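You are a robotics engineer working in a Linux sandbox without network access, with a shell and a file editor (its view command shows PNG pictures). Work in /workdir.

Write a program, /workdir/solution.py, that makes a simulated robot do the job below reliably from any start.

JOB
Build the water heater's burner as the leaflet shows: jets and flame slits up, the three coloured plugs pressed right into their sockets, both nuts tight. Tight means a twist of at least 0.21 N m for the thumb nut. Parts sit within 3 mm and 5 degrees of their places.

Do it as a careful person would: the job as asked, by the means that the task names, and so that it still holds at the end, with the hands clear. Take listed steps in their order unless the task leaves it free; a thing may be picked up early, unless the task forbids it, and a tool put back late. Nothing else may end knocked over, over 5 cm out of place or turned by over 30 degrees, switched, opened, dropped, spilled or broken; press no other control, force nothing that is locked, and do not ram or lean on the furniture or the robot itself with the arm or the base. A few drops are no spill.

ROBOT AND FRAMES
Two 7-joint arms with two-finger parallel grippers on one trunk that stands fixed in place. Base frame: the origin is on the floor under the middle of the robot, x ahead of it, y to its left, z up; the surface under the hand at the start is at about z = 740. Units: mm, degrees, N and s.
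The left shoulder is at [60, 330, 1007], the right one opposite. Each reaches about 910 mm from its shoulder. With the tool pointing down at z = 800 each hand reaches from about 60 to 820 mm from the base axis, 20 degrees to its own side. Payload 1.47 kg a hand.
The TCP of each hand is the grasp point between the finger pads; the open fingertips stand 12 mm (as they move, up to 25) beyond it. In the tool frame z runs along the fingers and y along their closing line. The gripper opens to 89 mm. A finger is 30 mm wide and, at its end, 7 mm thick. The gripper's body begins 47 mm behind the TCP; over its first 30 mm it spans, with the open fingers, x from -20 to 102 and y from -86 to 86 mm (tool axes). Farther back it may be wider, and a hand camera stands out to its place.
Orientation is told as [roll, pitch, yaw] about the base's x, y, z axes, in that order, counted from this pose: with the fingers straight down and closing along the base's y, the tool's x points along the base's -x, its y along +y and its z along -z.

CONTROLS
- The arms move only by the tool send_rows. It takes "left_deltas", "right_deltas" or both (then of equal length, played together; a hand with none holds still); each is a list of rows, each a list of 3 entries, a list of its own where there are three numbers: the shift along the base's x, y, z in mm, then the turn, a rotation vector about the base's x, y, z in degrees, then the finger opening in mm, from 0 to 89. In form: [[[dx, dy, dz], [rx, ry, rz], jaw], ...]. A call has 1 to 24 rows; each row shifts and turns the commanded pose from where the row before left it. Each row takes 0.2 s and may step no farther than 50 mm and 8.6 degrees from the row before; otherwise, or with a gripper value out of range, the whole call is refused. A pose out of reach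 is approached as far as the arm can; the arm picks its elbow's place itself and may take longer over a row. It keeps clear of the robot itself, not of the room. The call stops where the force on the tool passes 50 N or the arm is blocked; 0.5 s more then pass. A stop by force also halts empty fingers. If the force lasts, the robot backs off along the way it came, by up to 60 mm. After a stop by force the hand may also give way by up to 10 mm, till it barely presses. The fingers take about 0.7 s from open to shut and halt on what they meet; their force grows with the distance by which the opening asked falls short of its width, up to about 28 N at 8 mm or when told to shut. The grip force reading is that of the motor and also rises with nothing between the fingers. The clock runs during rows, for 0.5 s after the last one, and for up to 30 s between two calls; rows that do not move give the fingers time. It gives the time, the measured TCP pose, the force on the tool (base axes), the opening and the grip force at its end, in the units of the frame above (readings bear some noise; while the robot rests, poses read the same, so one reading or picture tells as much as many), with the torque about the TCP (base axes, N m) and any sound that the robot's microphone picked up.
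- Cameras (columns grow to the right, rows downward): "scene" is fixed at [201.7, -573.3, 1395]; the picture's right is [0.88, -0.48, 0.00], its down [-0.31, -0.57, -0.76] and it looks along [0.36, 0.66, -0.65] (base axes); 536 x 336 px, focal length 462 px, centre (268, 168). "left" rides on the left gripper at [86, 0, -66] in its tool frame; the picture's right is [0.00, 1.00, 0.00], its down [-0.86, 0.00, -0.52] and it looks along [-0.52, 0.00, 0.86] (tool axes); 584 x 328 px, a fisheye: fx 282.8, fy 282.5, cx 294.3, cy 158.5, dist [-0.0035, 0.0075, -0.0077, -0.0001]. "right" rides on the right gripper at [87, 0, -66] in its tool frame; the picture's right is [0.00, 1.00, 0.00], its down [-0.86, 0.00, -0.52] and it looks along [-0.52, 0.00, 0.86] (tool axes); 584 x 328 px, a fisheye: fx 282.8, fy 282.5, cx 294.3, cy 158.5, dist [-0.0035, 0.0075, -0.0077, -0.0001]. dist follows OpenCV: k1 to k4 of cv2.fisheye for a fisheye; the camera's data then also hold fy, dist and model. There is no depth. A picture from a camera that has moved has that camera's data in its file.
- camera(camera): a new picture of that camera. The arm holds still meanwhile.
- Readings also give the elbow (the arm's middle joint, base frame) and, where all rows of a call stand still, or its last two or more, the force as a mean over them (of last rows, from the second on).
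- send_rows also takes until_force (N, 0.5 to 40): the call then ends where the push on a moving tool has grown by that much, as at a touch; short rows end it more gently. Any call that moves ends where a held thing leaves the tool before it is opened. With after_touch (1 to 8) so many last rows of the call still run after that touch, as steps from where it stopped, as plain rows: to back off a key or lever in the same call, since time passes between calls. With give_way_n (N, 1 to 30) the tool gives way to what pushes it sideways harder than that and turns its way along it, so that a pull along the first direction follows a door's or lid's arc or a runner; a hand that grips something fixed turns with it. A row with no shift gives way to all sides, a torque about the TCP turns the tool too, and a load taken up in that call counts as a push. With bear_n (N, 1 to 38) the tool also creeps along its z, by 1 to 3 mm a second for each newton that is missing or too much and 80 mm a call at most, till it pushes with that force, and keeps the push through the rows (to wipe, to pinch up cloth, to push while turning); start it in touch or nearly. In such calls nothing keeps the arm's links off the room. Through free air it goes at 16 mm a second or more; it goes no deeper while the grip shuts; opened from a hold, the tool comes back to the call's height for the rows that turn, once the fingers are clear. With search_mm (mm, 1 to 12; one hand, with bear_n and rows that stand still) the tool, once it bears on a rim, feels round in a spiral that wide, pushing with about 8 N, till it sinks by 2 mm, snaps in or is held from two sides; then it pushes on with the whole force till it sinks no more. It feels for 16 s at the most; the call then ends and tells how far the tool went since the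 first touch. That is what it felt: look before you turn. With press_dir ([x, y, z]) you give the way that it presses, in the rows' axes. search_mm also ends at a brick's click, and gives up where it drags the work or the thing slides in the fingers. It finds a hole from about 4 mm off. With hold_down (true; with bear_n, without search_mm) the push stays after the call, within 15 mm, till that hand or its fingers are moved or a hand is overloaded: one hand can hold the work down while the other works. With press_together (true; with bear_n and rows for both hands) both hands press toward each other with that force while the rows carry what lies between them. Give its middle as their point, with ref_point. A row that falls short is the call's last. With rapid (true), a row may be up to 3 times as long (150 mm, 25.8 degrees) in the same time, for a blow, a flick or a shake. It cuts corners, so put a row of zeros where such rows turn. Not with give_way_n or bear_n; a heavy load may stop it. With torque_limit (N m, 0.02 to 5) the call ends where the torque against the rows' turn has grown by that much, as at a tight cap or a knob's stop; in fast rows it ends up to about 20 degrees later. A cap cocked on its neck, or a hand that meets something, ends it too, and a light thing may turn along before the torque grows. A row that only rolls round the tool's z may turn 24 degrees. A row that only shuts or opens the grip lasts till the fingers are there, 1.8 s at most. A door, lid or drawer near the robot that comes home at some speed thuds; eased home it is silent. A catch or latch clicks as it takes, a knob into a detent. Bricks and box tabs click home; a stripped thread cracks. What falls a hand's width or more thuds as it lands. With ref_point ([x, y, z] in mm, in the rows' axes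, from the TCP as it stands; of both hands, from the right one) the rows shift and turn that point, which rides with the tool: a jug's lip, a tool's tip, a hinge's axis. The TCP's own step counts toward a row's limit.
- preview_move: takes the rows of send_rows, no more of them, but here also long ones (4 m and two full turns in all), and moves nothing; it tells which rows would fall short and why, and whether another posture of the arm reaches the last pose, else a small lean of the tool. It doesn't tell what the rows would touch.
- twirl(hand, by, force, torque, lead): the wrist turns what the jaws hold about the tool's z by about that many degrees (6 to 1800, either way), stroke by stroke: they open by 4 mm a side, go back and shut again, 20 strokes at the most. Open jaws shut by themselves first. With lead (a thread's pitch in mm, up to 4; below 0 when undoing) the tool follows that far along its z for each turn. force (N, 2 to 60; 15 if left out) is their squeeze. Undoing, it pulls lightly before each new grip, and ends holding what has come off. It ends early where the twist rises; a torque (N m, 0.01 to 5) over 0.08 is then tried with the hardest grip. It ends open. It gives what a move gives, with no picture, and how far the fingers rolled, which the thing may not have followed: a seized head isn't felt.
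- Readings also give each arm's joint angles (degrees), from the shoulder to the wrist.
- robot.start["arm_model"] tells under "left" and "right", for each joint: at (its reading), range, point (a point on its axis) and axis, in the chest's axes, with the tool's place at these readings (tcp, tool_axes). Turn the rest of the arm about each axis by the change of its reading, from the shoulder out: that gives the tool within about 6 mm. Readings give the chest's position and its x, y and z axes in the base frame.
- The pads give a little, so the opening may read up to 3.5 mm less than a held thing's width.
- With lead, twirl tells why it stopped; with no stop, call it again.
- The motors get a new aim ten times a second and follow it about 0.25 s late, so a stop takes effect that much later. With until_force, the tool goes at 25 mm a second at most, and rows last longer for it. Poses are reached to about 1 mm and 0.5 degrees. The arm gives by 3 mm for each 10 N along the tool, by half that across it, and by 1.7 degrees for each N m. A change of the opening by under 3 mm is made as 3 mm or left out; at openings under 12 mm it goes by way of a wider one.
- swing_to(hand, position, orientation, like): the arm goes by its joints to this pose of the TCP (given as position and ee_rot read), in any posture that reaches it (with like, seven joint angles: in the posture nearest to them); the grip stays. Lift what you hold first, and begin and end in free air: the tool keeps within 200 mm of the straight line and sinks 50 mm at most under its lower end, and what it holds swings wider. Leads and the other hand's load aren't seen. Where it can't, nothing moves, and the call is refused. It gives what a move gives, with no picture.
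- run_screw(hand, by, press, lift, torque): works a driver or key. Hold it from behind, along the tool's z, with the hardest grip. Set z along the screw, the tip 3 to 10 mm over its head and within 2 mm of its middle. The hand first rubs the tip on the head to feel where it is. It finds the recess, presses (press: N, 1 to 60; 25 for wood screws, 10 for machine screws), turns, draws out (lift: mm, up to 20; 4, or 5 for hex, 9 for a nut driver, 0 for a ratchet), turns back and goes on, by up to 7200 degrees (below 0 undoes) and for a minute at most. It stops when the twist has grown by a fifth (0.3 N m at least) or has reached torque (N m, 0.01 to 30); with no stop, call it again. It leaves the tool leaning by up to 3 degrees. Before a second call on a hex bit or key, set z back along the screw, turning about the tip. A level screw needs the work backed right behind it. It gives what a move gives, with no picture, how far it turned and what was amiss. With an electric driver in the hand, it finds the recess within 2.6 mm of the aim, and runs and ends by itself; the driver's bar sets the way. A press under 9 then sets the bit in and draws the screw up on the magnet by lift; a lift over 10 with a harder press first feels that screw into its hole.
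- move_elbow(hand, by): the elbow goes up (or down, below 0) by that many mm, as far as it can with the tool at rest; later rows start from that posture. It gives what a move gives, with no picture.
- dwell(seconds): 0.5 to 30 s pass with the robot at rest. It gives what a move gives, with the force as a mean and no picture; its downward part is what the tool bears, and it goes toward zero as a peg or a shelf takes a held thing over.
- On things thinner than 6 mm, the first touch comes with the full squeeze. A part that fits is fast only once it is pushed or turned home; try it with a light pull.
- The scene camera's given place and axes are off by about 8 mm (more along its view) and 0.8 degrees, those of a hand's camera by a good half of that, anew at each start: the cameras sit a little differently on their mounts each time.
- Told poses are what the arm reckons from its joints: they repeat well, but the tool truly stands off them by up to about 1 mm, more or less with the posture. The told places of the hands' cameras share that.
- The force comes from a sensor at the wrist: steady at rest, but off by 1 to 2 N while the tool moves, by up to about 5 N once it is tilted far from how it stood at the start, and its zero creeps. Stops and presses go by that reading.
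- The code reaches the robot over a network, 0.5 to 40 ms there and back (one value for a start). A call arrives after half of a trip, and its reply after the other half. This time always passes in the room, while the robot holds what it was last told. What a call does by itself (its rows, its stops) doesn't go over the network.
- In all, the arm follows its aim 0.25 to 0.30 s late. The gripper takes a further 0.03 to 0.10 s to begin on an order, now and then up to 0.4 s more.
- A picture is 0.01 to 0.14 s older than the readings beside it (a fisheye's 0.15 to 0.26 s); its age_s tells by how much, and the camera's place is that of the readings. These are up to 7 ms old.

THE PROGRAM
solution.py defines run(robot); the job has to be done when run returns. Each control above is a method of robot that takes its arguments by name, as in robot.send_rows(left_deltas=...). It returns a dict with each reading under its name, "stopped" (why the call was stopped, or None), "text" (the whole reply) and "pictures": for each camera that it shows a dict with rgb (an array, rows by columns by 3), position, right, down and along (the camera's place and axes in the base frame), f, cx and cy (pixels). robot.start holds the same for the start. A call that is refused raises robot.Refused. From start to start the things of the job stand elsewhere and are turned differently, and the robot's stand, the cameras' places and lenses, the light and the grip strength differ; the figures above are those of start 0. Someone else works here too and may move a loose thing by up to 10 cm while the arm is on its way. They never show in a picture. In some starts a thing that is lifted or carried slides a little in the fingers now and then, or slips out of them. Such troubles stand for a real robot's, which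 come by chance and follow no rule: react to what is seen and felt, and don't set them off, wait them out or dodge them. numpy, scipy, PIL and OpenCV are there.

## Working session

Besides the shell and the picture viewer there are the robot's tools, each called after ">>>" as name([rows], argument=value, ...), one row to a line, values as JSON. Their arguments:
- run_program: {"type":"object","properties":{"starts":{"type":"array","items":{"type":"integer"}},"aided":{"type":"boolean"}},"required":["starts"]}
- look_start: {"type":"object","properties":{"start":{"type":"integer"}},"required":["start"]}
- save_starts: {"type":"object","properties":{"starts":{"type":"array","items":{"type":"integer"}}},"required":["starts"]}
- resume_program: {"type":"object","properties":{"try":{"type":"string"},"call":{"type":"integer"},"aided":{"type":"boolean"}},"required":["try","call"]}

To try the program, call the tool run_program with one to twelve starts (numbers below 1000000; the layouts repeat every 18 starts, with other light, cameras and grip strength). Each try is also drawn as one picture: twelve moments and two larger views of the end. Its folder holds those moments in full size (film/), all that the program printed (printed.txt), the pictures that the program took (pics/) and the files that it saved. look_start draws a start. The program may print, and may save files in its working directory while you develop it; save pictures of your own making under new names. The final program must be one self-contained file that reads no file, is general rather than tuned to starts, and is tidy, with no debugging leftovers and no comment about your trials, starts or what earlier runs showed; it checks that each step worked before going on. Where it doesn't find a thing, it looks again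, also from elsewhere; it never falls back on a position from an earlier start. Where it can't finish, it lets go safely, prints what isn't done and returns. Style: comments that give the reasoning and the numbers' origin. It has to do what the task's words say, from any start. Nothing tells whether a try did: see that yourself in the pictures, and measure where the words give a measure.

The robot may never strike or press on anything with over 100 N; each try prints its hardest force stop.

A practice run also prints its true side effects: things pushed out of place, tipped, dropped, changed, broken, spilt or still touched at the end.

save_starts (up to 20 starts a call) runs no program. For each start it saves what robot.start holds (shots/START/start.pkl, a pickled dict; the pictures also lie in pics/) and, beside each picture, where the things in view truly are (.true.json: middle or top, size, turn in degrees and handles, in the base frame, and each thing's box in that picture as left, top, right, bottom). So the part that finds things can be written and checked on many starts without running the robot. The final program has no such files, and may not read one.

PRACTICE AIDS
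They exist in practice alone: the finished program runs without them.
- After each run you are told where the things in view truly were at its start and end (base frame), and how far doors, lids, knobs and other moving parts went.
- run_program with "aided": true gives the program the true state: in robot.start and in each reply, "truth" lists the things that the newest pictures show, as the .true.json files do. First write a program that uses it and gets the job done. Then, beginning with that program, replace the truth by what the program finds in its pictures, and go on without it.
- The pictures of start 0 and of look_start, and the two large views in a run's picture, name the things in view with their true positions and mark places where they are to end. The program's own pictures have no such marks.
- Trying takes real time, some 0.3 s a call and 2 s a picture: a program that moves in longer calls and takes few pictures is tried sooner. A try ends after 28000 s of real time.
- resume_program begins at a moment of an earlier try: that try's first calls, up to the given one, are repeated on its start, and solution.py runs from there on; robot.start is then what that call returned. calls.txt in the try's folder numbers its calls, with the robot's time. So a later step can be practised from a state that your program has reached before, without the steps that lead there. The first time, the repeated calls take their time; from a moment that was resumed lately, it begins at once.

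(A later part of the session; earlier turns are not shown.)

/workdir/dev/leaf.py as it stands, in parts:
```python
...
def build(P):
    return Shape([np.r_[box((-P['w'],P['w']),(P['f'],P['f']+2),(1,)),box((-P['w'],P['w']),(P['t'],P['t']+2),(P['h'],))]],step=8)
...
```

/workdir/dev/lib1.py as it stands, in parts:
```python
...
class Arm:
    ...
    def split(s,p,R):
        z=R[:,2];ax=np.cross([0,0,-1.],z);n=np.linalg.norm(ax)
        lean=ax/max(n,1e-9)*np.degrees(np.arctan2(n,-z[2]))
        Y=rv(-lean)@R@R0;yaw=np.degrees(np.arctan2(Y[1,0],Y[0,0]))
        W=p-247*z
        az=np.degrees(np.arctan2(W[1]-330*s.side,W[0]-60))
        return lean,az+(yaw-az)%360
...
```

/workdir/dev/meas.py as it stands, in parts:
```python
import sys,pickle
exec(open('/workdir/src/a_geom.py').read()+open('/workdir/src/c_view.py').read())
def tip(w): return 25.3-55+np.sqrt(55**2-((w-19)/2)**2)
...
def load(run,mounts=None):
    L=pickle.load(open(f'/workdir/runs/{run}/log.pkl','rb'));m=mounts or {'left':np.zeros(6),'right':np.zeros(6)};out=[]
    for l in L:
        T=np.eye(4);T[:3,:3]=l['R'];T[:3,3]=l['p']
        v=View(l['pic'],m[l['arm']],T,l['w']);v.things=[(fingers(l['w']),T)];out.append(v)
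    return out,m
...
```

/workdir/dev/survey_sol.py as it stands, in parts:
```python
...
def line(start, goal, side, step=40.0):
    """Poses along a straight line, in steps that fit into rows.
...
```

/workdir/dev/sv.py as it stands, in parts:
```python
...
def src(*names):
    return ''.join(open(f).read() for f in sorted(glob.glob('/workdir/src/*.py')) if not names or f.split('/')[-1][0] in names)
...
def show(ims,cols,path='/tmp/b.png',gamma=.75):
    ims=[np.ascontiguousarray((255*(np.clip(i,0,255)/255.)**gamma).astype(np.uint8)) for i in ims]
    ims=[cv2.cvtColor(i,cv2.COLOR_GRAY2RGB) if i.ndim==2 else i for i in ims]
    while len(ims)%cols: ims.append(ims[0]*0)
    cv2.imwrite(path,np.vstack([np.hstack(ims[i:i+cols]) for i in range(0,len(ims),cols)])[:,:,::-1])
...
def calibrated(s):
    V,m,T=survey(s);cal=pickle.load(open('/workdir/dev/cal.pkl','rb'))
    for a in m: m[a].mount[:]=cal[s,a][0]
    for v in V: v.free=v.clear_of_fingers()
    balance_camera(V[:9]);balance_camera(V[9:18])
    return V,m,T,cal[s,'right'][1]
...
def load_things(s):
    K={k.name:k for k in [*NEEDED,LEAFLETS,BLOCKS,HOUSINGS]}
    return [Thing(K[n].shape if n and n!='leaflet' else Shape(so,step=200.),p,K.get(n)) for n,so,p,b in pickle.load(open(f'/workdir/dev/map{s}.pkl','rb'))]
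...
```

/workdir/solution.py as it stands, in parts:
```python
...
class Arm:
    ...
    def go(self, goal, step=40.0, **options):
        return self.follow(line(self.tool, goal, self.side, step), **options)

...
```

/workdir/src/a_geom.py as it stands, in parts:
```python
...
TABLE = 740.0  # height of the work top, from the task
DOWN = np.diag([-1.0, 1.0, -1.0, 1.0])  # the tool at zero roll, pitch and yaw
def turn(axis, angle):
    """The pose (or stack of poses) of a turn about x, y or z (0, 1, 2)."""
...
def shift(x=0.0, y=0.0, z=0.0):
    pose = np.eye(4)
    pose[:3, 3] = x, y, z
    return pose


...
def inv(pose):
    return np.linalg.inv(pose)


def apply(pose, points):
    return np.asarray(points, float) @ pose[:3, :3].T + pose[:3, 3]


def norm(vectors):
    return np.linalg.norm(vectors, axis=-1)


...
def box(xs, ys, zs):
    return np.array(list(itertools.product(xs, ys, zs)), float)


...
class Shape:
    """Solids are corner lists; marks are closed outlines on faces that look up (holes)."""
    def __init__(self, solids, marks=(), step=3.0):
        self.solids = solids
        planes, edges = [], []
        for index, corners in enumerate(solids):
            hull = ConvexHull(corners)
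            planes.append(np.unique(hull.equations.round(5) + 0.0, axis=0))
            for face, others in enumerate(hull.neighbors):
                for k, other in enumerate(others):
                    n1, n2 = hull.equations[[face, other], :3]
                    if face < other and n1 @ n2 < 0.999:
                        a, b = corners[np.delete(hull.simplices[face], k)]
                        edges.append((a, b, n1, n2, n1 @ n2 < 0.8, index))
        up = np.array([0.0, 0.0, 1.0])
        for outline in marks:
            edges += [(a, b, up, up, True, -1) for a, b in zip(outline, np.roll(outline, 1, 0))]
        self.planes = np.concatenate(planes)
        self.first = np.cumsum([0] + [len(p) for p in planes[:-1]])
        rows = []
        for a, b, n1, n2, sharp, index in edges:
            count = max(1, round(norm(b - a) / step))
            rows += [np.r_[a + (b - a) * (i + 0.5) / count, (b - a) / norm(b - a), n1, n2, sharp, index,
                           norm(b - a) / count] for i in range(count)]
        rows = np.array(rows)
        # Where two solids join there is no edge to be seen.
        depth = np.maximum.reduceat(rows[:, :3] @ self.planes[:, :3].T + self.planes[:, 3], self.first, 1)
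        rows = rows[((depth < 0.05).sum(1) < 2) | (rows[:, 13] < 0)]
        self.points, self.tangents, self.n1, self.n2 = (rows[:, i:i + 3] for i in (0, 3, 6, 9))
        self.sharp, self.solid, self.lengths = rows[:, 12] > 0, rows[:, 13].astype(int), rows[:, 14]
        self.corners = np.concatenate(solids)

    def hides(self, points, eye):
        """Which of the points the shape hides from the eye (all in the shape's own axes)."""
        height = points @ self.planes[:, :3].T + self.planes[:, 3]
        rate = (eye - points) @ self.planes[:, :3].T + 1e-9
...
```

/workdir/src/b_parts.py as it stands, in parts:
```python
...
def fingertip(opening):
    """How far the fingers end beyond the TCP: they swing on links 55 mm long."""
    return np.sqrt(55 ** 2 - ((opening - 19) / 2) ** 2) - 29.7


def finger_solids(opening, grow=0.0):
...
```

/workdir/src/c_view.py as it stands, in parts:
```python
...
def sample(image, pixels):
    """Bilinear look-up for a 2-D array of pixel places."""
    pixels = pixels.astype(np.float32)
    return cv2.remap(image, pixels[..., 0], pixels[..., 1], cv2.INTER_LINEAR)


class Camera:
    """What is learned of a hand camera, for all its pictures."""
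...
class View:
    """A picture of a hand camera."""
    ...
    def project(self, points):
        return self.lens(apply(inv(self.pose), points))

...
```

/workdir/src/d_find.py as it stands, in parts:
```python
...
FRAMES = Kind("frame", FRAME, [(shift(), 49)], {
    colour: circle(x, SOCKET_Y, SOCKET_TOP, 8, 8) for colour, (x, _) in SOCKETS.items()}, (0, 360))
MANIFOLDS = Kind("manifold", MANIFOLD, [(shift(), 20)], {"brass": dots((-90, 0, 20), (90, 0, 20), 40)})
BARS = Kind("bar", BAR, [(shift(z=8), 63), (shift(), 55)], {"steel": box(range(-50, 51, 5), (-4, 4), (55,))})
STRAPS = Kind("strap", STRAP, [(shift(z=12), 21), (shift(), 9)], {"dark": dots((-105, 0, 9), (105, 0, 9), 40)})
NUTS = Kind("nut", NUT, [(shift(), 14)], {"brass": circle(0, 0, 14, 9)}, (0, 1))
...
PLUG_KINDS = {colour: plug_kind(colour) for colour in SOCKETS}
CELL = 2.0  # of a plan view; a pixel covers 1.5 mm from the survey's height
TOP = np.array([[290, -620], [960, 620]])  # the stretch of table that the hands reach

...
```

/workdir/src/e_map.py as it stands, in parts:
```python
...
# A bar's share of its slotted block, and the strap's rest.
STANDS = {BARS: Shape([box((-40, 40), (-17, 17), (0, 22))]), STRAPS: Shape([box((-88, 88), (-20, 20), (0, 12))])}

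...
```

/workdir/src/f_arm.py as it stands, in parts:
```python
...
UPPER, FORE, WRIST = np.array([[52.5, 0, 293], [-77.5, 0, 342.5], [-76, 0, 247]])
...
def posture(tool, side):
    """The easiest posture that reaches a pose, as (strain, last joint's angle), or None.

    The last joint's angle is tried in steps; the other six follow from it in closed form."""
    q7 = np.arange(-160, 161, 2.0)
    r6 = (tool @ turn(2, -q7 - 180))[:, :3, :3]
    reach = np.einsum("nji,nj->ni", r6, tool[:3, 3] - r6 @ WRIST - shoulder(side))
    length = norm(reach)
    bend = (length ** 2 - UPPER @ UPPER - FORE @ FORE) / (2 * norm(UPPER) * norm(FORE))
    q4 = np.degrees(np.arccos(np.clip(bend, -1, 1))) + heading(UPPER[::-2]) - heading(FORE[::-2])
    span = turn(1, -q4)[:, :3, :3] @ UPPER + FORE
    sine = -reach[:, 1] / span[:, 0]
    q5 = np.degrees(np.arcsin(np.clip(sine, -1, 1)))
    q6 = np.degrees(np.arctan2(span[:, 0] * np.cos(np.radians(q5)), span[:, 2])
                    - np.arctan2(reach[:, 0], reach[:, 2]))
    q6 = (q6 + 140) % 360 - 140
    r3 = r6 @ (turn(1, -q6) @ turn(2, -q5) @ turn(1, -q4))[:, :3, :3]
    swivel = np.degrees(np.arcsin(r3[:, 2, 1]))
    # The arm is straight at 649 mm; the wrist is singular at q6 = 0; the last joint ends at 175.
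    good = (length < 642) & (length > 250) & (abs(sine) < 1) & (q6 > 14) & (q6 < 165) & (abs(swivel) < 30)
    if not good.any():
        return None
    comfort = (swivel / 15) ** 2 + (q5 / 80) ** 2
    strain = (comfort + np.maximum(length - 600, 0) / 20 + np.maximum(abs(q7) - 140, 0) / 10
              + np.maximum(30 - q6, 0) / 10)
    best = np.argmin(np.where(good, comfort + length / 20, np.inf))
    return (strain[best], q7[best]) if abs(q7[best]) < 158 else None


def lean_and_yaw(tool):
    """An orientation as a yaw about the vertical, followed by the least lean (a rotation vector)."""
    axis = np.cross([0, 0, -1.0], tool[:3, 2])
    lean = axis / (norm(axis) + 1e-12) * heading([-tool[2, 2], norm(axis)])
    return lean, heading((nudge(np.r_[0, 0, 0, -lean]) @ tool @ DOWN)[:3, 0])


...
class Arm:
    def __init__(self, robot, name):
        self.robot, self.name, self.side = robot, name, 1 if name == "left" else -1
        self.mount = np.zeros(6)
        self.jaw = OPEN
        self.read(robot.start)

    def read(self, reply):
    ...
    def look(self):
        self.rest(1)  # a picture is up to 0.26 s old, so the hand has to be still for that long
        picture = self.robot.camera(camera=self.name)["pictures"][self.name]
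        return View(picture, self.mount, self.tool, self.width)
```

View /tmp/b.png

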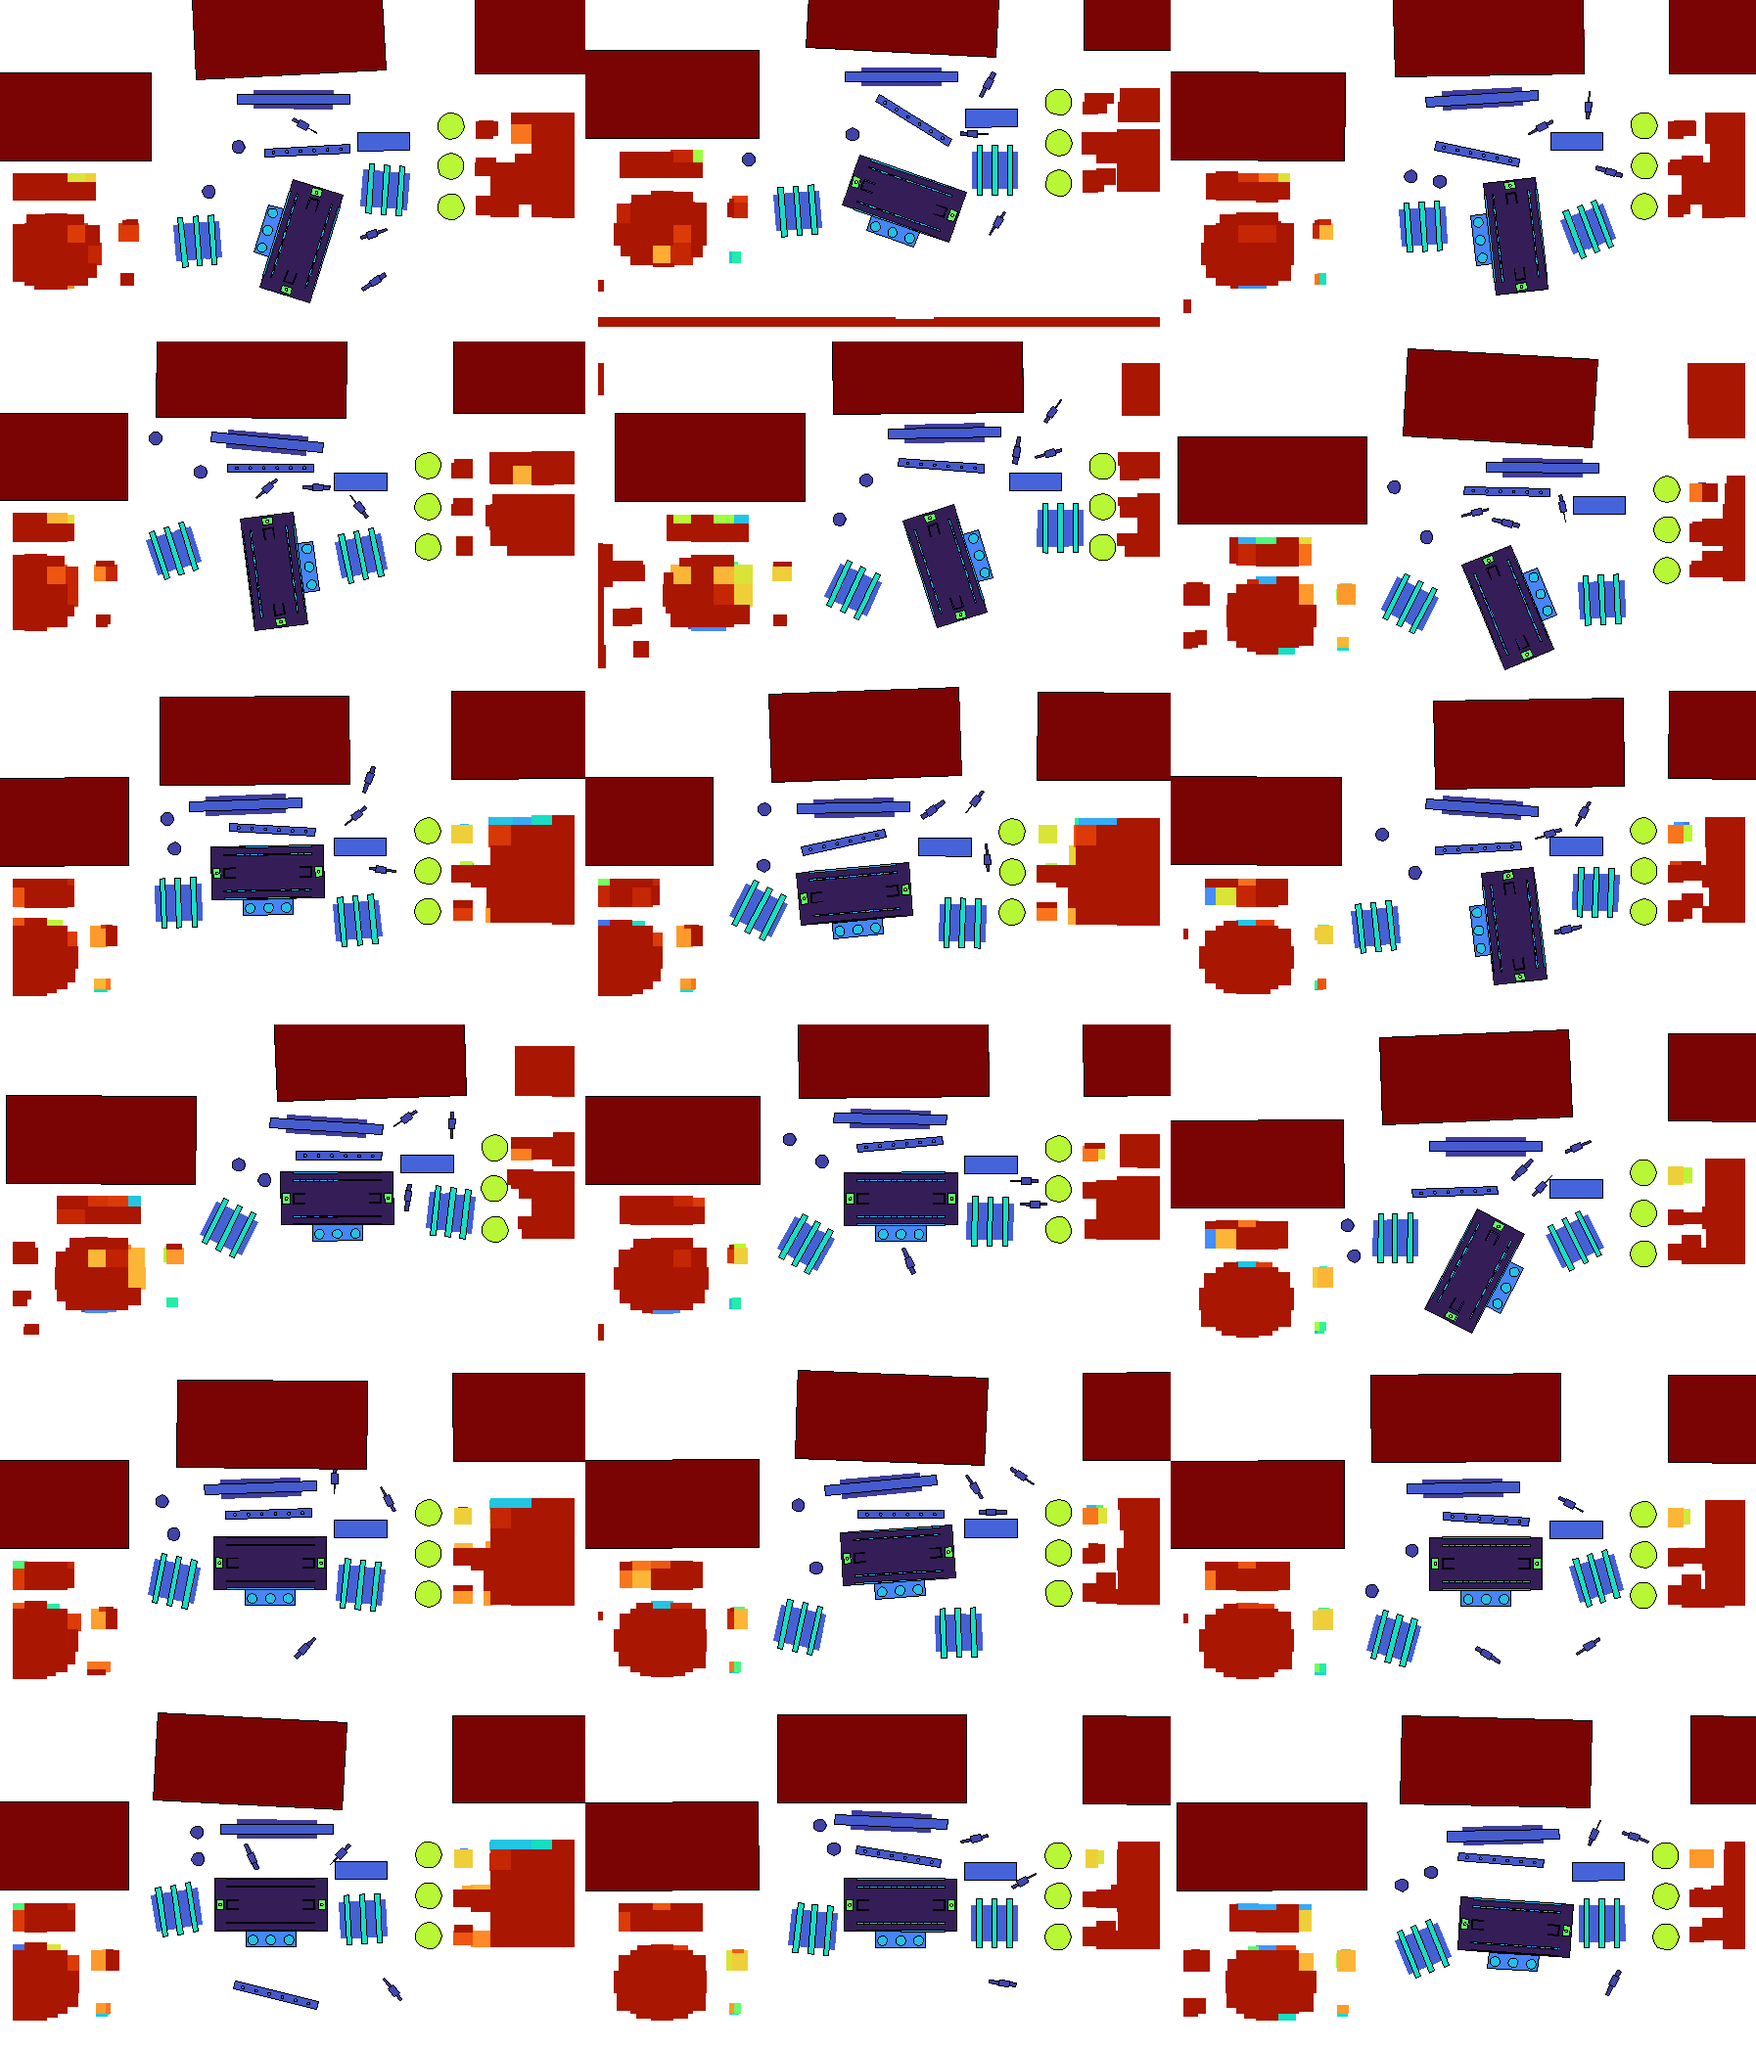

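```bash
cd /workdir && export OPENBLAS_NUM_THREADS=1 && python3 - <<'E'
p='src/a_geom.py';s=open(p).read()
s=s.replace('''        self.corners = np.concatenate(solids)
''','''        self.corners = np.concatenate(solids)
        self.first_corner = np.cumsum([0] + [len(corners) for corners in solids[:-1]])
        normals = self.planes[:, :3].round(1) * np.sign(self.planes[:, :3] @ [0.9, 0.31, 0.1])[:, None]
        self.axes = np.unique(normals + 0.0, axis=0)
''')
open(p,'w').write(s)
p='src/f_arm.py';s=open(p).read()
s=s.replace('''as (strain, last joint's angle), or None.''','''as (strain, last joint's angle, wrist, elbow), or None.''')
s=s.replace('''    r3 = r6 @ (turn(1, -q6) @ turn(2, -q5) @ turn(1, -q4))[:, :3, :3]
    swivel = np.degrees(np.arcsin(r3[:, 2, 1]))
''','''    r4 = r6 @ (turn(1, -q6) @ turn(2, -q5))[:, :3, :3]
    swivel = np.degrees(np.arcsin(r4[:, 2, 1]))
''')
s=s.replace('''    return (strain[best], q7[best]) if abs(q7[best]) < 158 else None''','''    wrist = tool[:3, 3] - r6[best] @ WRIST
    return (strain[best], q7[best], wrist, wrist - r4[best] @ FORE) if abs(q7[best]) < 158 else None''')
s=s.replace("self.mount = np.zeros(6)","self.camera = Camera()").replace("View(picture, self.mount,","View(picture, self.camera,")
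open(p,'w').write(s)
p='src/e_map.py';s=open(p).read()
s=s.replace("STRAPS: Shape([box((-88, 88), (-20, 20), (0, 12))])}","\n          STRAPS: Shape([box((s * 72, s * 88), (-20, 20), (0, 12)) for s in (-1, 1)])}").replace("]), \n","]),\n")
open(p,'w').write(s)
p='src/d_find.py';s=open(p).read()
s=s.replace("TOP = np.array([[290, -620], [960, 620]])","TOP = np.array([[320, -620], [960, 620]])")
open(p,'w').write(s)
E
cat > src/g_plan.py <<'E'


# ---------------------------------------------------------------------------------------------
# Planning: clearance, grasps, and ways through the air.
# ---------------------------------------------------------------------------------------------

# The hand behind the fingers, in tool axes: body, motor, camera on its bracket, and wrist.
HAND = np.array([np.r_[box((-22, 34), (-52, 52), (-47,)), box((-38, 38), (-52, 52), (-160,))],
                 box((-58, -30), (-20, 20), (-122, -82)),
                 [(x, y, z) for x, z in ((101, -65), (117, -86), (96, -100), (79, -77)) for y in (-17, 17)],
                 [(x, y, z) for x, z in ((79, -77), (96, -100), (30, -125), (30, -70)) for y in (-17, 17)],
                 box((-40, 40), (-40, 40), (-290, -160))])
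HAND_AXES = np.array([(1, 0, 0), (0, 1, 0), (0, 0, 1), (0, 1, 1), (0, -1, 1), (4, 0, 3), (-3, 0, 4), (-7, 0, 1)], float)
CUBE = box(*[(-45, 45)] * 3)  # a piece of the forearm
MARGINS = np.array([0, 0, 2] * 2 + [4] * len(HAND) + [10] * 3)  # the farther from the fingertips, the less sure
ROOMY = 12.0  # more clearance than this is no better
UP = np.array([0.0, 0.0, 1.0])


def separation(solids, axes, way, things):
    """For each convex solid, its least distance from the things as it moves along `way`.

    Convex solids are at least as far apart as the gap between their shadows on any axis."""
    least = np.full(len(solids), 2 * ROOMY)
    ends = np.concatenate([solids, solids + way], 1)
    low, high = ends.min((0, 1)) - 2 * ROOMY, ends.max((0, 1)) + 2 * ROOMY
    for thing in things:
        corners, own = apply(thing.pose, thing.shape.corners), thing.pose[:3, :3].T
        if (corners.min(0) < high).all() and (corners.max(0) > low).all():
            crossed = np.cross(np.r_[axes[:3], [UP]][:, None], np.r_[own, axes[:3]]).reshape(-1, 3)
            tried = np.r_[axes, thing.shape.axes @ own, crossed[norm(crossed) > 0.05]]
            tried /= norm(tried)[:, None]
            a, b, first = ends @ tried.T, corners @ tried.T, thing.shape.first_corner
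            gaps = np.maximum(a.min(1)[:, None] - np.maximum.reduceat(b, first),
                              np.minimum.reduceat(b, first) - a.max(1)[:, None])
            least = np.minimum(least, gaps.max(2).min(1))
    return least


def clearance(tool, side, opening, things, way=np.zeros(3)):
    """How much room the arm has at a pose and along a way from it, and its strain; None if out of reach."""
    reached = posture(tool, side)
    if reached is None:
        return None
    strain, _, wrist, elbow = reached
    forearm = [CUBE @ tool[:3, :3].T + wrist + share * (elbow - wrist) for share in (0, 0.25, 0.5)]
    solids = np.r_[apply(tool, np.r_[finger_solids(opening), HAND]), forearm]
    over_table = solids[..., 2].min(1) - TABLE + np.where(MARGINS > 0, 0, ROOMY)  # fingertips may come close
    room = np.minimum(separation(solids, HAND_AXES @ tool[:3, :3].T, way, things), over_table) - MARGINS
    return min(room.min(), ROOMY), strain


class Grasp:
    """A way to hold a part: the tool's pose in the part's axes. `fits` is whether the part can be
    put into the burner like this, or only moved to a better place."""

    def __init__(self, tool, width, cost, fits):
        self.tool, self.width, self.cost, self.fits = tool, width, cost, fits


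def pinch(width, low, top, along=0.0, yaw=0.0, pitch=0.0, roll=0.0):
    """The tool's pose for a part that lies along x on z = 0. The fingers reach down to `low`; what
    they have below `top` is centred `along` the part, counted toward the camera."""
    tool = turn(0, roll) @ turn(1, pitch) @ DOWN
    tip = fingertip(width)
    pads = apply(tool, box(np.arange(-15, 16), (0,), np.arange(tip, tip - 40, -1)))
    lift = low - pads[:, 2].min()
    x, y, _ = pads[pads[:, 2] + lift < top].mean(0)
    return turn(2, yaw) @ shift(-along - x, -y, lift) @ tool


def bar_like_grasps(width, low, top, alongs, pitches, roll=0.0, extra=0.0):
    """Grasps across a long part; the first of `alongs` is the best."""
    return [Grasp(pinch(width, low, top, along, yaw, pitch, side * roll), width,
                  abs(along - alongs[0]) / 20 + abs(pitch) / 12 + extra, not roll)
            for along in alongs for pitch in pitches for yaw in (0, 180) for side in ((-1, 1) if roll else (0,))]


def plug_grasps(rest):
    """A lying plug has to be stood up, so a grasp that fits leans over its tip by 40 degrees or more.
    With the camera on the upper side it also shows the pin."""
    grasps = []
    for pitch, yaw, along in itertools.product(range(-60, 61, 10), (0, 180), (0, -5, 5)):
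        tool = inv(rest) @ shift(-4) @ pinch(14.6, 1.2, 13, along, yaw, pitch)
        lean = np.degrees(np.arccos(-tool[2, 2]))  # from upright, once the plug stands
        fits = lean < 52
        grasps.append(Grasp(tool, 14.6, abs(along) / 4 + (abs(lean - 40) / 20 + (yaw > 0) if fits else abs(pitch) / 20),
                            fits))
    return grasps


PITCHES = (0, -15, 15, -30, 30, -45, 45)
# The manifold and the strap are taken off centre, so that the camera sees one end. Fingertips go 15 mm
# down a bar, where they still fit between two. Out of upright reach, parts are taken by a diagonal.
GRASPS = {MANIFOLDS: bar_like_grasps(18, 6, 20, (15, 0, 30, -15), PITCHES)
          + bar_like_grasps(24, 9, 20, (0,), PITCHES, 20, 3),
          BARS: bar_like_grasps(12, 40, 55, (0, 15, -15, 30, -30), PITCHES),
          STRAPS: bar_like_grasps(22, 1.5, 9, (40, 20, 0), PITCHES)
          + sum((bar_like_grasps(24, -3, 12, (0, 30, -30), PITCHES, roll, roll / 7) for roll in (15, 22, 30)), []),
          NUTS: [Grasp(pinch(28, 3, 14, 0, yaw, pitch), 28, abs(pitch) / 12, pitch == 0)
                 for yaw in range(0, 360, 15) for pitch in PITCHES],
          **{kind: plug_grasps(kind.rests[0][0]) for kind in PLUG_KINDS.values()}}
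SLACK = 8.0  # how much wider than a part the fingers open
LIFT = 50.0  # how far the hand comes and goes straight


def lift_way(tool):
    """The way up along which the fingers slide off a part."""
    way = UP - tool[2, 1] * tool[:3, 1]
    return LIFT * way / norm(way)


def stance_cost(tool, side, width, things):
    """What speaks against having a part of this width in the open fingers at this pose; inf if it cannot be."""
    way = lift_way(tool)
    found = clearance(tool, side, width + SLACK, things, way)
    if found is None or found[0] < 0.5 or posture(shift(*way) @ tool, side) is None:
        return np.inf
    return 8 / (found[0] + 0.5) + found[1]


def options(grasps, poses, things):
    """All (cost, side, grasp, pose) with which a part at one of the poses can be held, the best first."""
    tried = ((grasp.cost + stance_cost(pose @ grasp.tool, side, grasp.width, things), side, grasp, pose)
             for grasp in grasps for pose in poses for side in (1, -1))
    return sorted((option for option in tried if option[0] < np.inf), key=lambda option: option[0])


def free_spots(thing, things):
    """Poses in which a part can be laid down in the open, the roomiest first."""
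    rest = thing.kind.rests[-1][0]
    around = np.concatenate([apply(t.pose, np.r_[t.shape.corners, t.shape.points]) for t in things])
    around = around[around[:, 2] < TABLE + 110, :2]
    spots = []
    for x, y, yaw in itertools.product(range(380, 741, 30), range(-330, 331, 30), range(0, 360, 30)):
        pose = shift(x, y, TABLE) @ turn(2, yaw) @ rest
        corners = apply(pose, thing.shape.corners)
        if corners[:, 0].min() > TOP[0, 0] + 20:
            spots.append((min(norm(around - (x, y)).min(), 90) - norm(pose[:3, 3] - thing.pose[:3, 3]) / 25, pose))
    for _, pose in sorted(spots, key=lambda spot: -spot[0]):
        if separation(apply(pose, thing.shape.corners)[None], pose[:3, :3].T, np.zeros(3), things)[0] > 20:
            yield pose


def plan_move(thing, targets, things):
    """How to take a part toward one of its target poses: (side, grasp, pose to put it, whether that is
    a target), or None. Where no one grasp suits both ends, it is first laid down somewhere handier."""
    grasps = GRASPS[thing.kind]
    picks = options(grasps, [thing.pose], things)
    places = options([grasp for grasp in grasps if grasp.fits], targets, things)
    direct = [(cost + more, side, grasp, target, True) for cost, side, grasp, _ in picks
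              for more, other_side, other, target in places if other is grasp and other_side == side]
    best = min(direct, key=lambda plan: plan[0], default=(np.inf,))
    if picks and places and best[0] > picks[0][0] + places[0][0] + 8:
        distinct = {(side, grasp): cost for cost, side, grasp, _ in places[::-1]}
        distinct = sorted(distinct.items(), key=lambda item: item[1])[:8]
        for spot in itertools.islice(free_spots(thing, things), 150):
            down = min(((cost + stance_cost(spot @ grasp.tool, side, grasp.width, things), side, grasp)
                        for cost, side, grasp, _ in picks[:6]), key=lambda option: option[0])
            if down[0] < best[0]:
                again = min(cost + stance_cost(spot @ grasp.tool, side, grasp.width, things)
                            for (side, grasp), cost in distinct)
                best = min(best, (down[0] + again + 2, *down[1:], spot, False), key=lambda plan: plan[0])
    return best[1:] if best[0] < np.inf else None
E
cat > dev/t_plan.py <<'E'
exec(open('dev/sv.py').read());exec(src('a','b','c','d','e','f','g'))
def desc(T):
    l,y=lean_and_yaw(T);return 'lean%d yaw%d'%(round(norm(l)),y)
for s in map(int,sys.argv[1:]):
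    W=load_things(s);F=[t for t in W if t.kind is FRAMES][0].pose;t0=time.time();o=[]
    of=lambda k:[t for t in W if t.kind is k]
    steps=[(of(MANIFOLDS)[0],[F@shift(z=FLOOR)@turn(2,a) for a in(0,180)])]
    steps+=[(of(PLUG_KINDS[c])[0],[F@shift(x,SOCKET_Y,SOCKET_TOP)@turn(2,a) for a in range(0,360,20)]) for c,(x,_) in SOCKETS.items()]
    steps+=[(b,[F@shift(x,0,SLOT_BOTTOM)@turn(2,a) for a in(90,270)]) for b,x in zip(of(BARS),SLOTS)]
    steps+=[(of(STRAPS)[0],[F@shift(z=POST_TOP)@turn(2,a) for a in(0,180)])]
    steps+=[(n,[F@shift(x*STUD_X,0,POST_TOP+9)@turn(2,a) for a in range(0,360,45)]) for n,x in zip(of(NUTS),(-1,1))]
    for th,tg in steps:
        for k in range(3):
            oth=[t for t in W if t is not th];p=plan_move(th,tg,oth)
            if p is None:
                g=GRASPS[th.kind];o.append('FAIL %s at %s picks %d places %d'%(th.kind.name,th.pose[:2,3].round(),len(options(g,[th.pose],oth)),len(options([x for x in g if x.fits],tg,oth))));th.pose=tg[0];break
            side,g,P,fin=p;c=[clearance(Q@g.tool,side,g.width+SLACK,oth,lift_way(Q@g.tool))[0] for Q in (th.pose,P)]
            if th.kind not in (BARS,NUTS) or not fin or min(c)<2 or 'lean0' not in desc(P@g.tool):
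                o.append('%s%s %s %s c%.0f/%.0f'%(th.kind.name[:5],'' if fin else '>relay','LR'[side<0],desc(th.pose@g.tool).split()[0][4:],*c))
            th.pose=P
            if fin: break
    print(s,'%.0fs'%(time.time()-t0),' | '.join(o),flush=True)
E
python3 - <<'E'
import pickle,numpy as np,itertools
# refresh stands / drop the table-edge wall in the cached maps
for s in range(18):
    L=pickle.load(open(f'/workdir/dev/map{s}.pkl','rb'));O=[]
    for n,so,p,b in L:
        if n is None and len(so)==1 and abs(so[0][:,0].max()-88)<.1: so=[np.array(list(itertools.product((k*72,k*88),(-20,20),(0,12))),float) for k in(-1,1)]
        if n is None and len(so)>3: so=[x for x in so if x[:,0].max()>325]
        O.append((n,so,p,b))
    pickle.dump(O,open(f'/workdir/dev/map{s}.pkl','wb'))
E
python3 dev/t_plan.py 0 1 2 3 4 5 6 7 8 > /tmp/p0 & python3 dev/t_plan.py 9 10 11 12 13 14 15 16 17 >/tmp/p1; wait; cat /tmp/p0 /tmp/p1
```

```text
0 21s manif R 0 c12/1 | white R 50 c12/1 | blue  R 50 c12/1 | red p>relay R 30 c4/12 | red p R 50 c12/1 | bar R 0 c4/2 | bar L 0 c3/2 | bar R 0 c12/2 | bar R 0 c12/2 | bar L 0 c12/2 | strap>relay R 22 c12/1 | strap R 0 c12/2
1 14s manif R 15 c12/1 | FAIL white plug at [ 714. -198.] picks 0 places 203 | blue  R 40 c7/3 | red p L 40 c12/3 | bar R 0 c12/2 | bar R 0 c12/2 | bar L 0 c4/2 | bar L 0 c12/2 | bar L 0 c12/2 | FAIL strap at [841. -50.] picks 23 places 140
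2 22s manif R 0 c12/1 | white>relay R 10 c12/12 | white L 50 c12/1 | blue  R 40 c7/3 | red p R 50 c2/1 | bar R 0 c4/2 | bar R 0 c3/2 | bar R 0 c12/2 | bar R 0 c12/2 | bar R 0 c12/2 | strap>relay R 22 c12/1 | strap L 0 c11/2
3 31s manif L 15 c11/1 | white>relay R 10 c9/12 | white L 50 c12/1 | blue  L 50 c12/1 | red p>relay L 0 c9/12 | red p R 50 c12/1 | bar R 0 c4/2 | bar R 0 c12/2 | bar L 0 c12/2 | bar L 0 c12/2 | bar L 0 c12/2 | strap>relay L 15 c12/3 | strap L 0 c12/2 | nut>relay L 15 c11/12
4 31s manif R 0 c12/1 | white>relay R 30 c6/12 | white R 50 c10/1 | blue >relay R 10 c12/12 | blue  R 50 c10/1 | red p R 40 c7/3 | FAIL bar at [ 597. -438.] picks 0 places 96 | bar R 0 c4/2 | bar R 0 c4/2 | bar R 0 c12/2 | bar R 0 c12/2 | strap>relay R 15 c12/3 | strap L 0 c12/2 | nut>relay L 15 c12/12
5 20s manif R 0 c12/1 | FAIL white plug at [ 655. -218.] picks 0 places 132 | blue  L 50 c12/1 | red p R 40 c12/3 | bar R 0 c4/2 | bar R 0 c12/2 | bar R 0 c12/2 | bar L 0 c12/2 | bar R 0 c12/2 | strap R 0 c12/2 | nut>relay L 15 c12/12
6 16s FAIL manifold at [685.  46.] picks 0 places 16 | white R 40 c7/3 | blue  R 50 c12/4 | red p>relay R 20 c3/12 | red p R 50 c12/1 | bar L 0 c4/2 | bar R 0 c12/2 | bar R 0 c12/2 | bar L 0 c4/2 | bar L 0 c12/2 | strap L 0 c12/2
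7 17s manif L 0 c8/1 | white R 50 c10/1 | blue >relay R 10 c12/12 | blue  L 50 c12/1 | FAIL red plug at [ 608. -243.] picks 0 places 140 | bar R 0 c4/2 | bar L 0 c12/2 | bar L 0 c12/2 | bar R 0 c4/2 | bar R 0 c12/2 | strap L 0 c12/2
8 16s manif R 0 c12/1 | FAIL white plug at [ 680. -202.] picks 0 places 214 | blue >relay R 10 c12/12 | blue  R 50 c12/1 | red p R 40 c7/3 | bar R 0 c12/2 | bar R 0 c4/2 | bar L 0 c2/2 | bar R 0 c12/2 | bar R 15 c3/1 | strap R 15 c12/2
9 19s FAIL manifold at [ 719. -102.] picks 0 places 12 | white R 50 c12/1 | FAIL blue plug at [ 641. -257.] picks 0 places 134 | red p>relay R 10 c12/12 | red p L 50 c12/1 | bar L 0 c12/2 | bar R 0 c3/2 | bar R 0 c12/2 | bar R 0 c3/2 | bar R 15 c1/1 | strap R 45 c12/2 | nut>relay L 15 c12/12
10 34s manif>relay R 30 c7/12 | manif R 0 c12/1 | white>relay R 10 c2/12 | white L 50 c12/1 | blue >relay L 0 c12/12 | blue  L 50 c12/1 | red p>relay R 10 c6/12 | red p L 50 c12/1 | bar R 0 c4/2 | bar R 0 c12/2 | bar R 0 c3/2 | bar R 0 c12/2 | bar R 0 c12/2 | strap>relay R 22 c12/1 | strap R 0 c12/2 | nut>relay L 15 c12/12
11 22s manif L 0 c12/1 | FAIL white plug at [ 642. -165.] picks 0 places 207 | blue >relay R 10 c9/12 | blue  L 50 c12/1 | red p>relay R 10 c12/12 | red p L 50 c12/1 | bar L 0 c2/6 | bar R 0 c4/2 | bar R 0 c12/2 | bar R 0 c12/2 | bar R 0 c12/2 | bar L 0 c12/2 | strap R 15 c12/2
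12 15s manif L 0 c9/1 | white L 50 c7/4 | blue  R 40 c5/1 | red p>relay R 0 c9/12 | red p L 50 c12/1 | bar L 0 c4/2 | bar R 0 c10/2 | bar R 0 c12/2 | bar L 0 c12/2 | bar L 0 c12/2 | strap L 0 c12/2
13 31s FAIL manifold at [681. -50.] picks 0 places 16 | white>relay R 10 c8/12 | white R 50 c12/1 | FAIL blue plug at [ 686. -239.] picks 0 places 140 | red p>relay R 10 c12/12 | red p R 50 c12/1 | bar L 0 c4/2 | bar L 0 c12/2 | bar L 0 c4/2 | bar R 0 c12/2 | bar R 0 c12/2 | strap L 15 c12/2 | nut>relay L 0 c12/12
14 17s manif>relay R 36 c7/12 | manif L 0 c12/1 | white R 40 c3/1 | blue  L 50 c12/1 | red p R 40 c12/2 | bar R 0 c3/2 | bar R 0 c12/2 | bar R 0 c3/2 | bar L 0 c12/2 | bar R 0 c12/2 | strap L 15 c12/2
15 17s manif R 0 c12/1 | FAIL white plug at [ 694. -115.] picks 0 places 191 | blue >relay L 0 c10/12 | blue  L 50 c12/1 | red p L 40 c3/1 | bar L 0 c4/2 | bar L 0 c12/2 | bar L 0 c4/2 | bar R 0 c12/2 | bar L 0 c12/2 | strap L 15 c12/2
16 16s manif L 15 c10/1 | FAIL white plug at [ 619. -311.] picks 0 places 194 | blue  R 50 c7/4 | red p R 50 c11/4 | bar R 0 c12/2 | bar R 0 c10/2 | bar L 0 c2/2 | bar L 0 c12/2 | bar R 0 c12/2 | strap R 30 c12/2 | nut>relay L 15 c12/12
17 20s manif R 0 c12/1 | white>relay R 0 c12/12 | white R 50 c9/1 | blue  L 50 c12/4 | red p>relay R 10 c12/12 | red p L 50 c12/1 | bar R 0 c4/2 | bar R 0 c4/2 | bar R 0 c5/2 | bar R 0 c12/2 | bar R 0 c12/2 | strap R 0 c12/2
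```

```bash
cd /workdir && cat > dev/build.py <<'E'
import glob,sys
# build.py [extra.py ...] : src modules (+ dev extras) -> solution.py
args=sys.argv[1:];mods=None
if args and args[0].startswith('-'): mods=args.pop(0)[1:]
s=''.join(open(f).read() for f in sorted(glob.glob('/workdir/src/*.py')) if not mods or f.split('/')[-1][0] in mods)
for a in args: s+='\n\n'+open(a).read()
open('/workdir/solution.py','w').write(s)
E
cat > dev/x_hand.py <<'E'
import pickle
def run(robot):
    L,R=Arm(robot,'left'),Arm(robot,'right');LOG=[]
    def pic(a,b):
        a.rest(2);r=robot.camera(camera=a.name)
        LOG.append(dict(arm=a.name,tool=a.tool,w=a.width,pic=r['pictures'][a.name],other=b.tool,ow=b.width))
    R.go(shift(400,-300,1080)@turn(2,180)@DOWN)
    L.go(shift(480,330,1080)@turn(2,180)@DOWN)
    # the right camera looks level at the left hand
    R.go(shift(480,-120,1040)@turn(2,270)@turn(1,-55)@DOWN);print(R.stopped,R.tool.round(2))
    for yaw,jaw in ((270,20),(270,45),(180,20),(90,20)):
        L.jaw=jaw;L.go(shift(480,70,1080)@turn(2,yaw)@DOWN);L.rest(4);print(L.stopped,L.width);pic(R,L)
    pickle.dump(LOG,open('log.pkl','wb'))
E
python3 dev/build.py -abcf dev/x_hand.py
```

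```text
(no output)
```

>>> run_program(starts=[10], aided=true)

```text
start 10: the program ran to its end; ended at 29 s after 19 calls; force stops 0; side effects: none; picture: runs/013_start10/film.png
truly, at the start (base frame, mm): burner frame middle [605.0, -50.0, 794.0], turned -90.0 degrees; jet manifold middle [744.0, -48.0, 753.0], turned -85.0 degrees; burner bar middle [540.0, 191.0, 775.0], turned -119.0 degrees; burner bar middle [523.0, 161.0, 775.0], turned -119.0 degrees; burner bar middle [507.0, 131.0, 775.0], turned -119.0 degrees; burner bar middle [573.0, -214.0, 775.0], turned -91.0 degrees; burner bar middle [573.0, -248.0, 775.0], turned -91.0 degrees; burner bar middle [572.0, -282.0, 775.0], turned -91.0 degrees; clamp strap middle [800.0, -26.0, 756.0], turned -91.0 degrees; thumb nut middle [755.0, 199.0, 747.0], turned 145.0 degrees; thumb nut middle [706.0, 126.0, 747.0], turned -127.0 degrees; pilot nozzle middle [485.0, -67.0, 747.0], turned 21.0 degrees; spark plug middle [662.0, -324.0, 747.0], turned -90.0 degrees; flame probe middle [610.0, -345.0, 747.0], turned 89.0 degrees; filter housing middle [553.0, -400.0, 793.0], turned 90.0 degrees; slotted block middle [573.0, -248.0, 751.0], turned -91.0 degrees
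truly, at the end (base frame, mm): burner frame middle [605.0, -50.0, 794.0], turned -90.0 degrees; jet manifold middle [744.0, -48.0, 753.0], turned -85.0 degrees; burner bar middle [540.0, 191.0, 775.0], turned -119.0 degrees; burner bar middle [523.0, 161.0, 775.0], turned -119.0 degrees; burner bar middle [507.0, 131.0, 775.0], turned -119.0 degrees; burner bar middle [573.0, -214.0, 775.0], turned -91.0 degrees; burner bar middle [573.0, -248.0, 775.0], turned -91.0 degrees; burner bar middle [572.0, -282.0, 775.0], turned -91.0 degrees; clamp strap middle [800.0, -26.0, 756.0], turned -91.0 degrees; thumb nut middle [755.0, 199.0, 747.0], turned 145.0 degrees; thumb nut middle [706.0, 126.0, 747.0], turned -127.0 degrees; pilot nozzle middle [485.0, -67.0, 747.0], turned 21.0 degrees; spark plug middle [662.0, -324.0, 747.0], turned -90.0 degrees; flame probe middle [610.0, -345.0, 747.0], turned 89.0 degrees; vinegar bottle middle [498.0, 310.0, 793.0], turned -90.0 degrees; slotted block middle [573.0, -248.0, 751.0], turned -91.0 degrees
None [[-0.0000e+00  1.0000e+00 -0.0000e+00  4.7910e+02]
 [ 5.7000e-01  0.0000e+00 -8.2000e-01 -1.1950e+02]
 [-8.2000e-01 -0.0000e+00 -5.7000e-01  1.0411e+03]
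 [ 0.0000e+00  0.0000e+00  0.0000e+00  1.0000e+00]]
None 20.4
None 45.1
None 20.4
None 20.4
```

```bash
cd /workdir && export OPENBLAS_NUM_THREADS=1 && cat > dev/v_hand.py <<'E'
exec(open('dev/sv.py').read());exec(src('a','b','c','d','e','f','g'))
V,m,T,F=calibrated(10);L=pickle.load(open('runs/013_start10/log.pkl','rb'));ims=[]
for k,l in enumerate(L):
    v=View(l['pic'],m['right'],l['tool'],l['w'])
    a,z=np.meshgrid(np.arange(-100,125,.5),np.arange(-150,40,.5))
    eye=apply(inv(l['other']),v.pose[:3,3])
    P=np.stack([a*0+np.sign(eye[0])*12,a,z],-1) if k<2 else np.stack([a,a*0+np.sign(eye[1])*12,z],-1)
    im=np.ascontiguousarray(cv2.resize((255*(sample(v.rgb,v.project(apply(l['other'],P)))/255)**.5).astype(np.uint8),None,fx=2,fy=2))
    for g in range(-100,125,20): cv2.line(im,((g+100)*4,0),((g+100)*4,12),(255,0,0));cv2.putText(im,str(g),((g+100)*4-8,24),0,.4,(255,0,0))
    for g in range(-140,40,20): cv2.line(im,(0,(g+150)*4),(12,(g+150)*4),(255,0,0));cv2.putText(im,str(g),(14,(g+150)*4+4),0,.4,(255,0,0))
    for so in list(finger_solids(l['ow']))+list(HAND):
        q=so[:,[1,2]] if k<2 else so[:,[0,2]]
        cv2.polylines(im,[cv2.convexHull(((q+[100,150])*4).astype(np.int32))],True,(255,255,0))
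    ims.append(im);print(eye)
show(ims,2,gamma=1)
E
python3 dev/v_hand.py
```

```text
[-153.19  118.03   69.77]
[-153.19  118.03   69.77]
[-153.19  118.03   69.77]
[-123.34  138.14   69.69]
```

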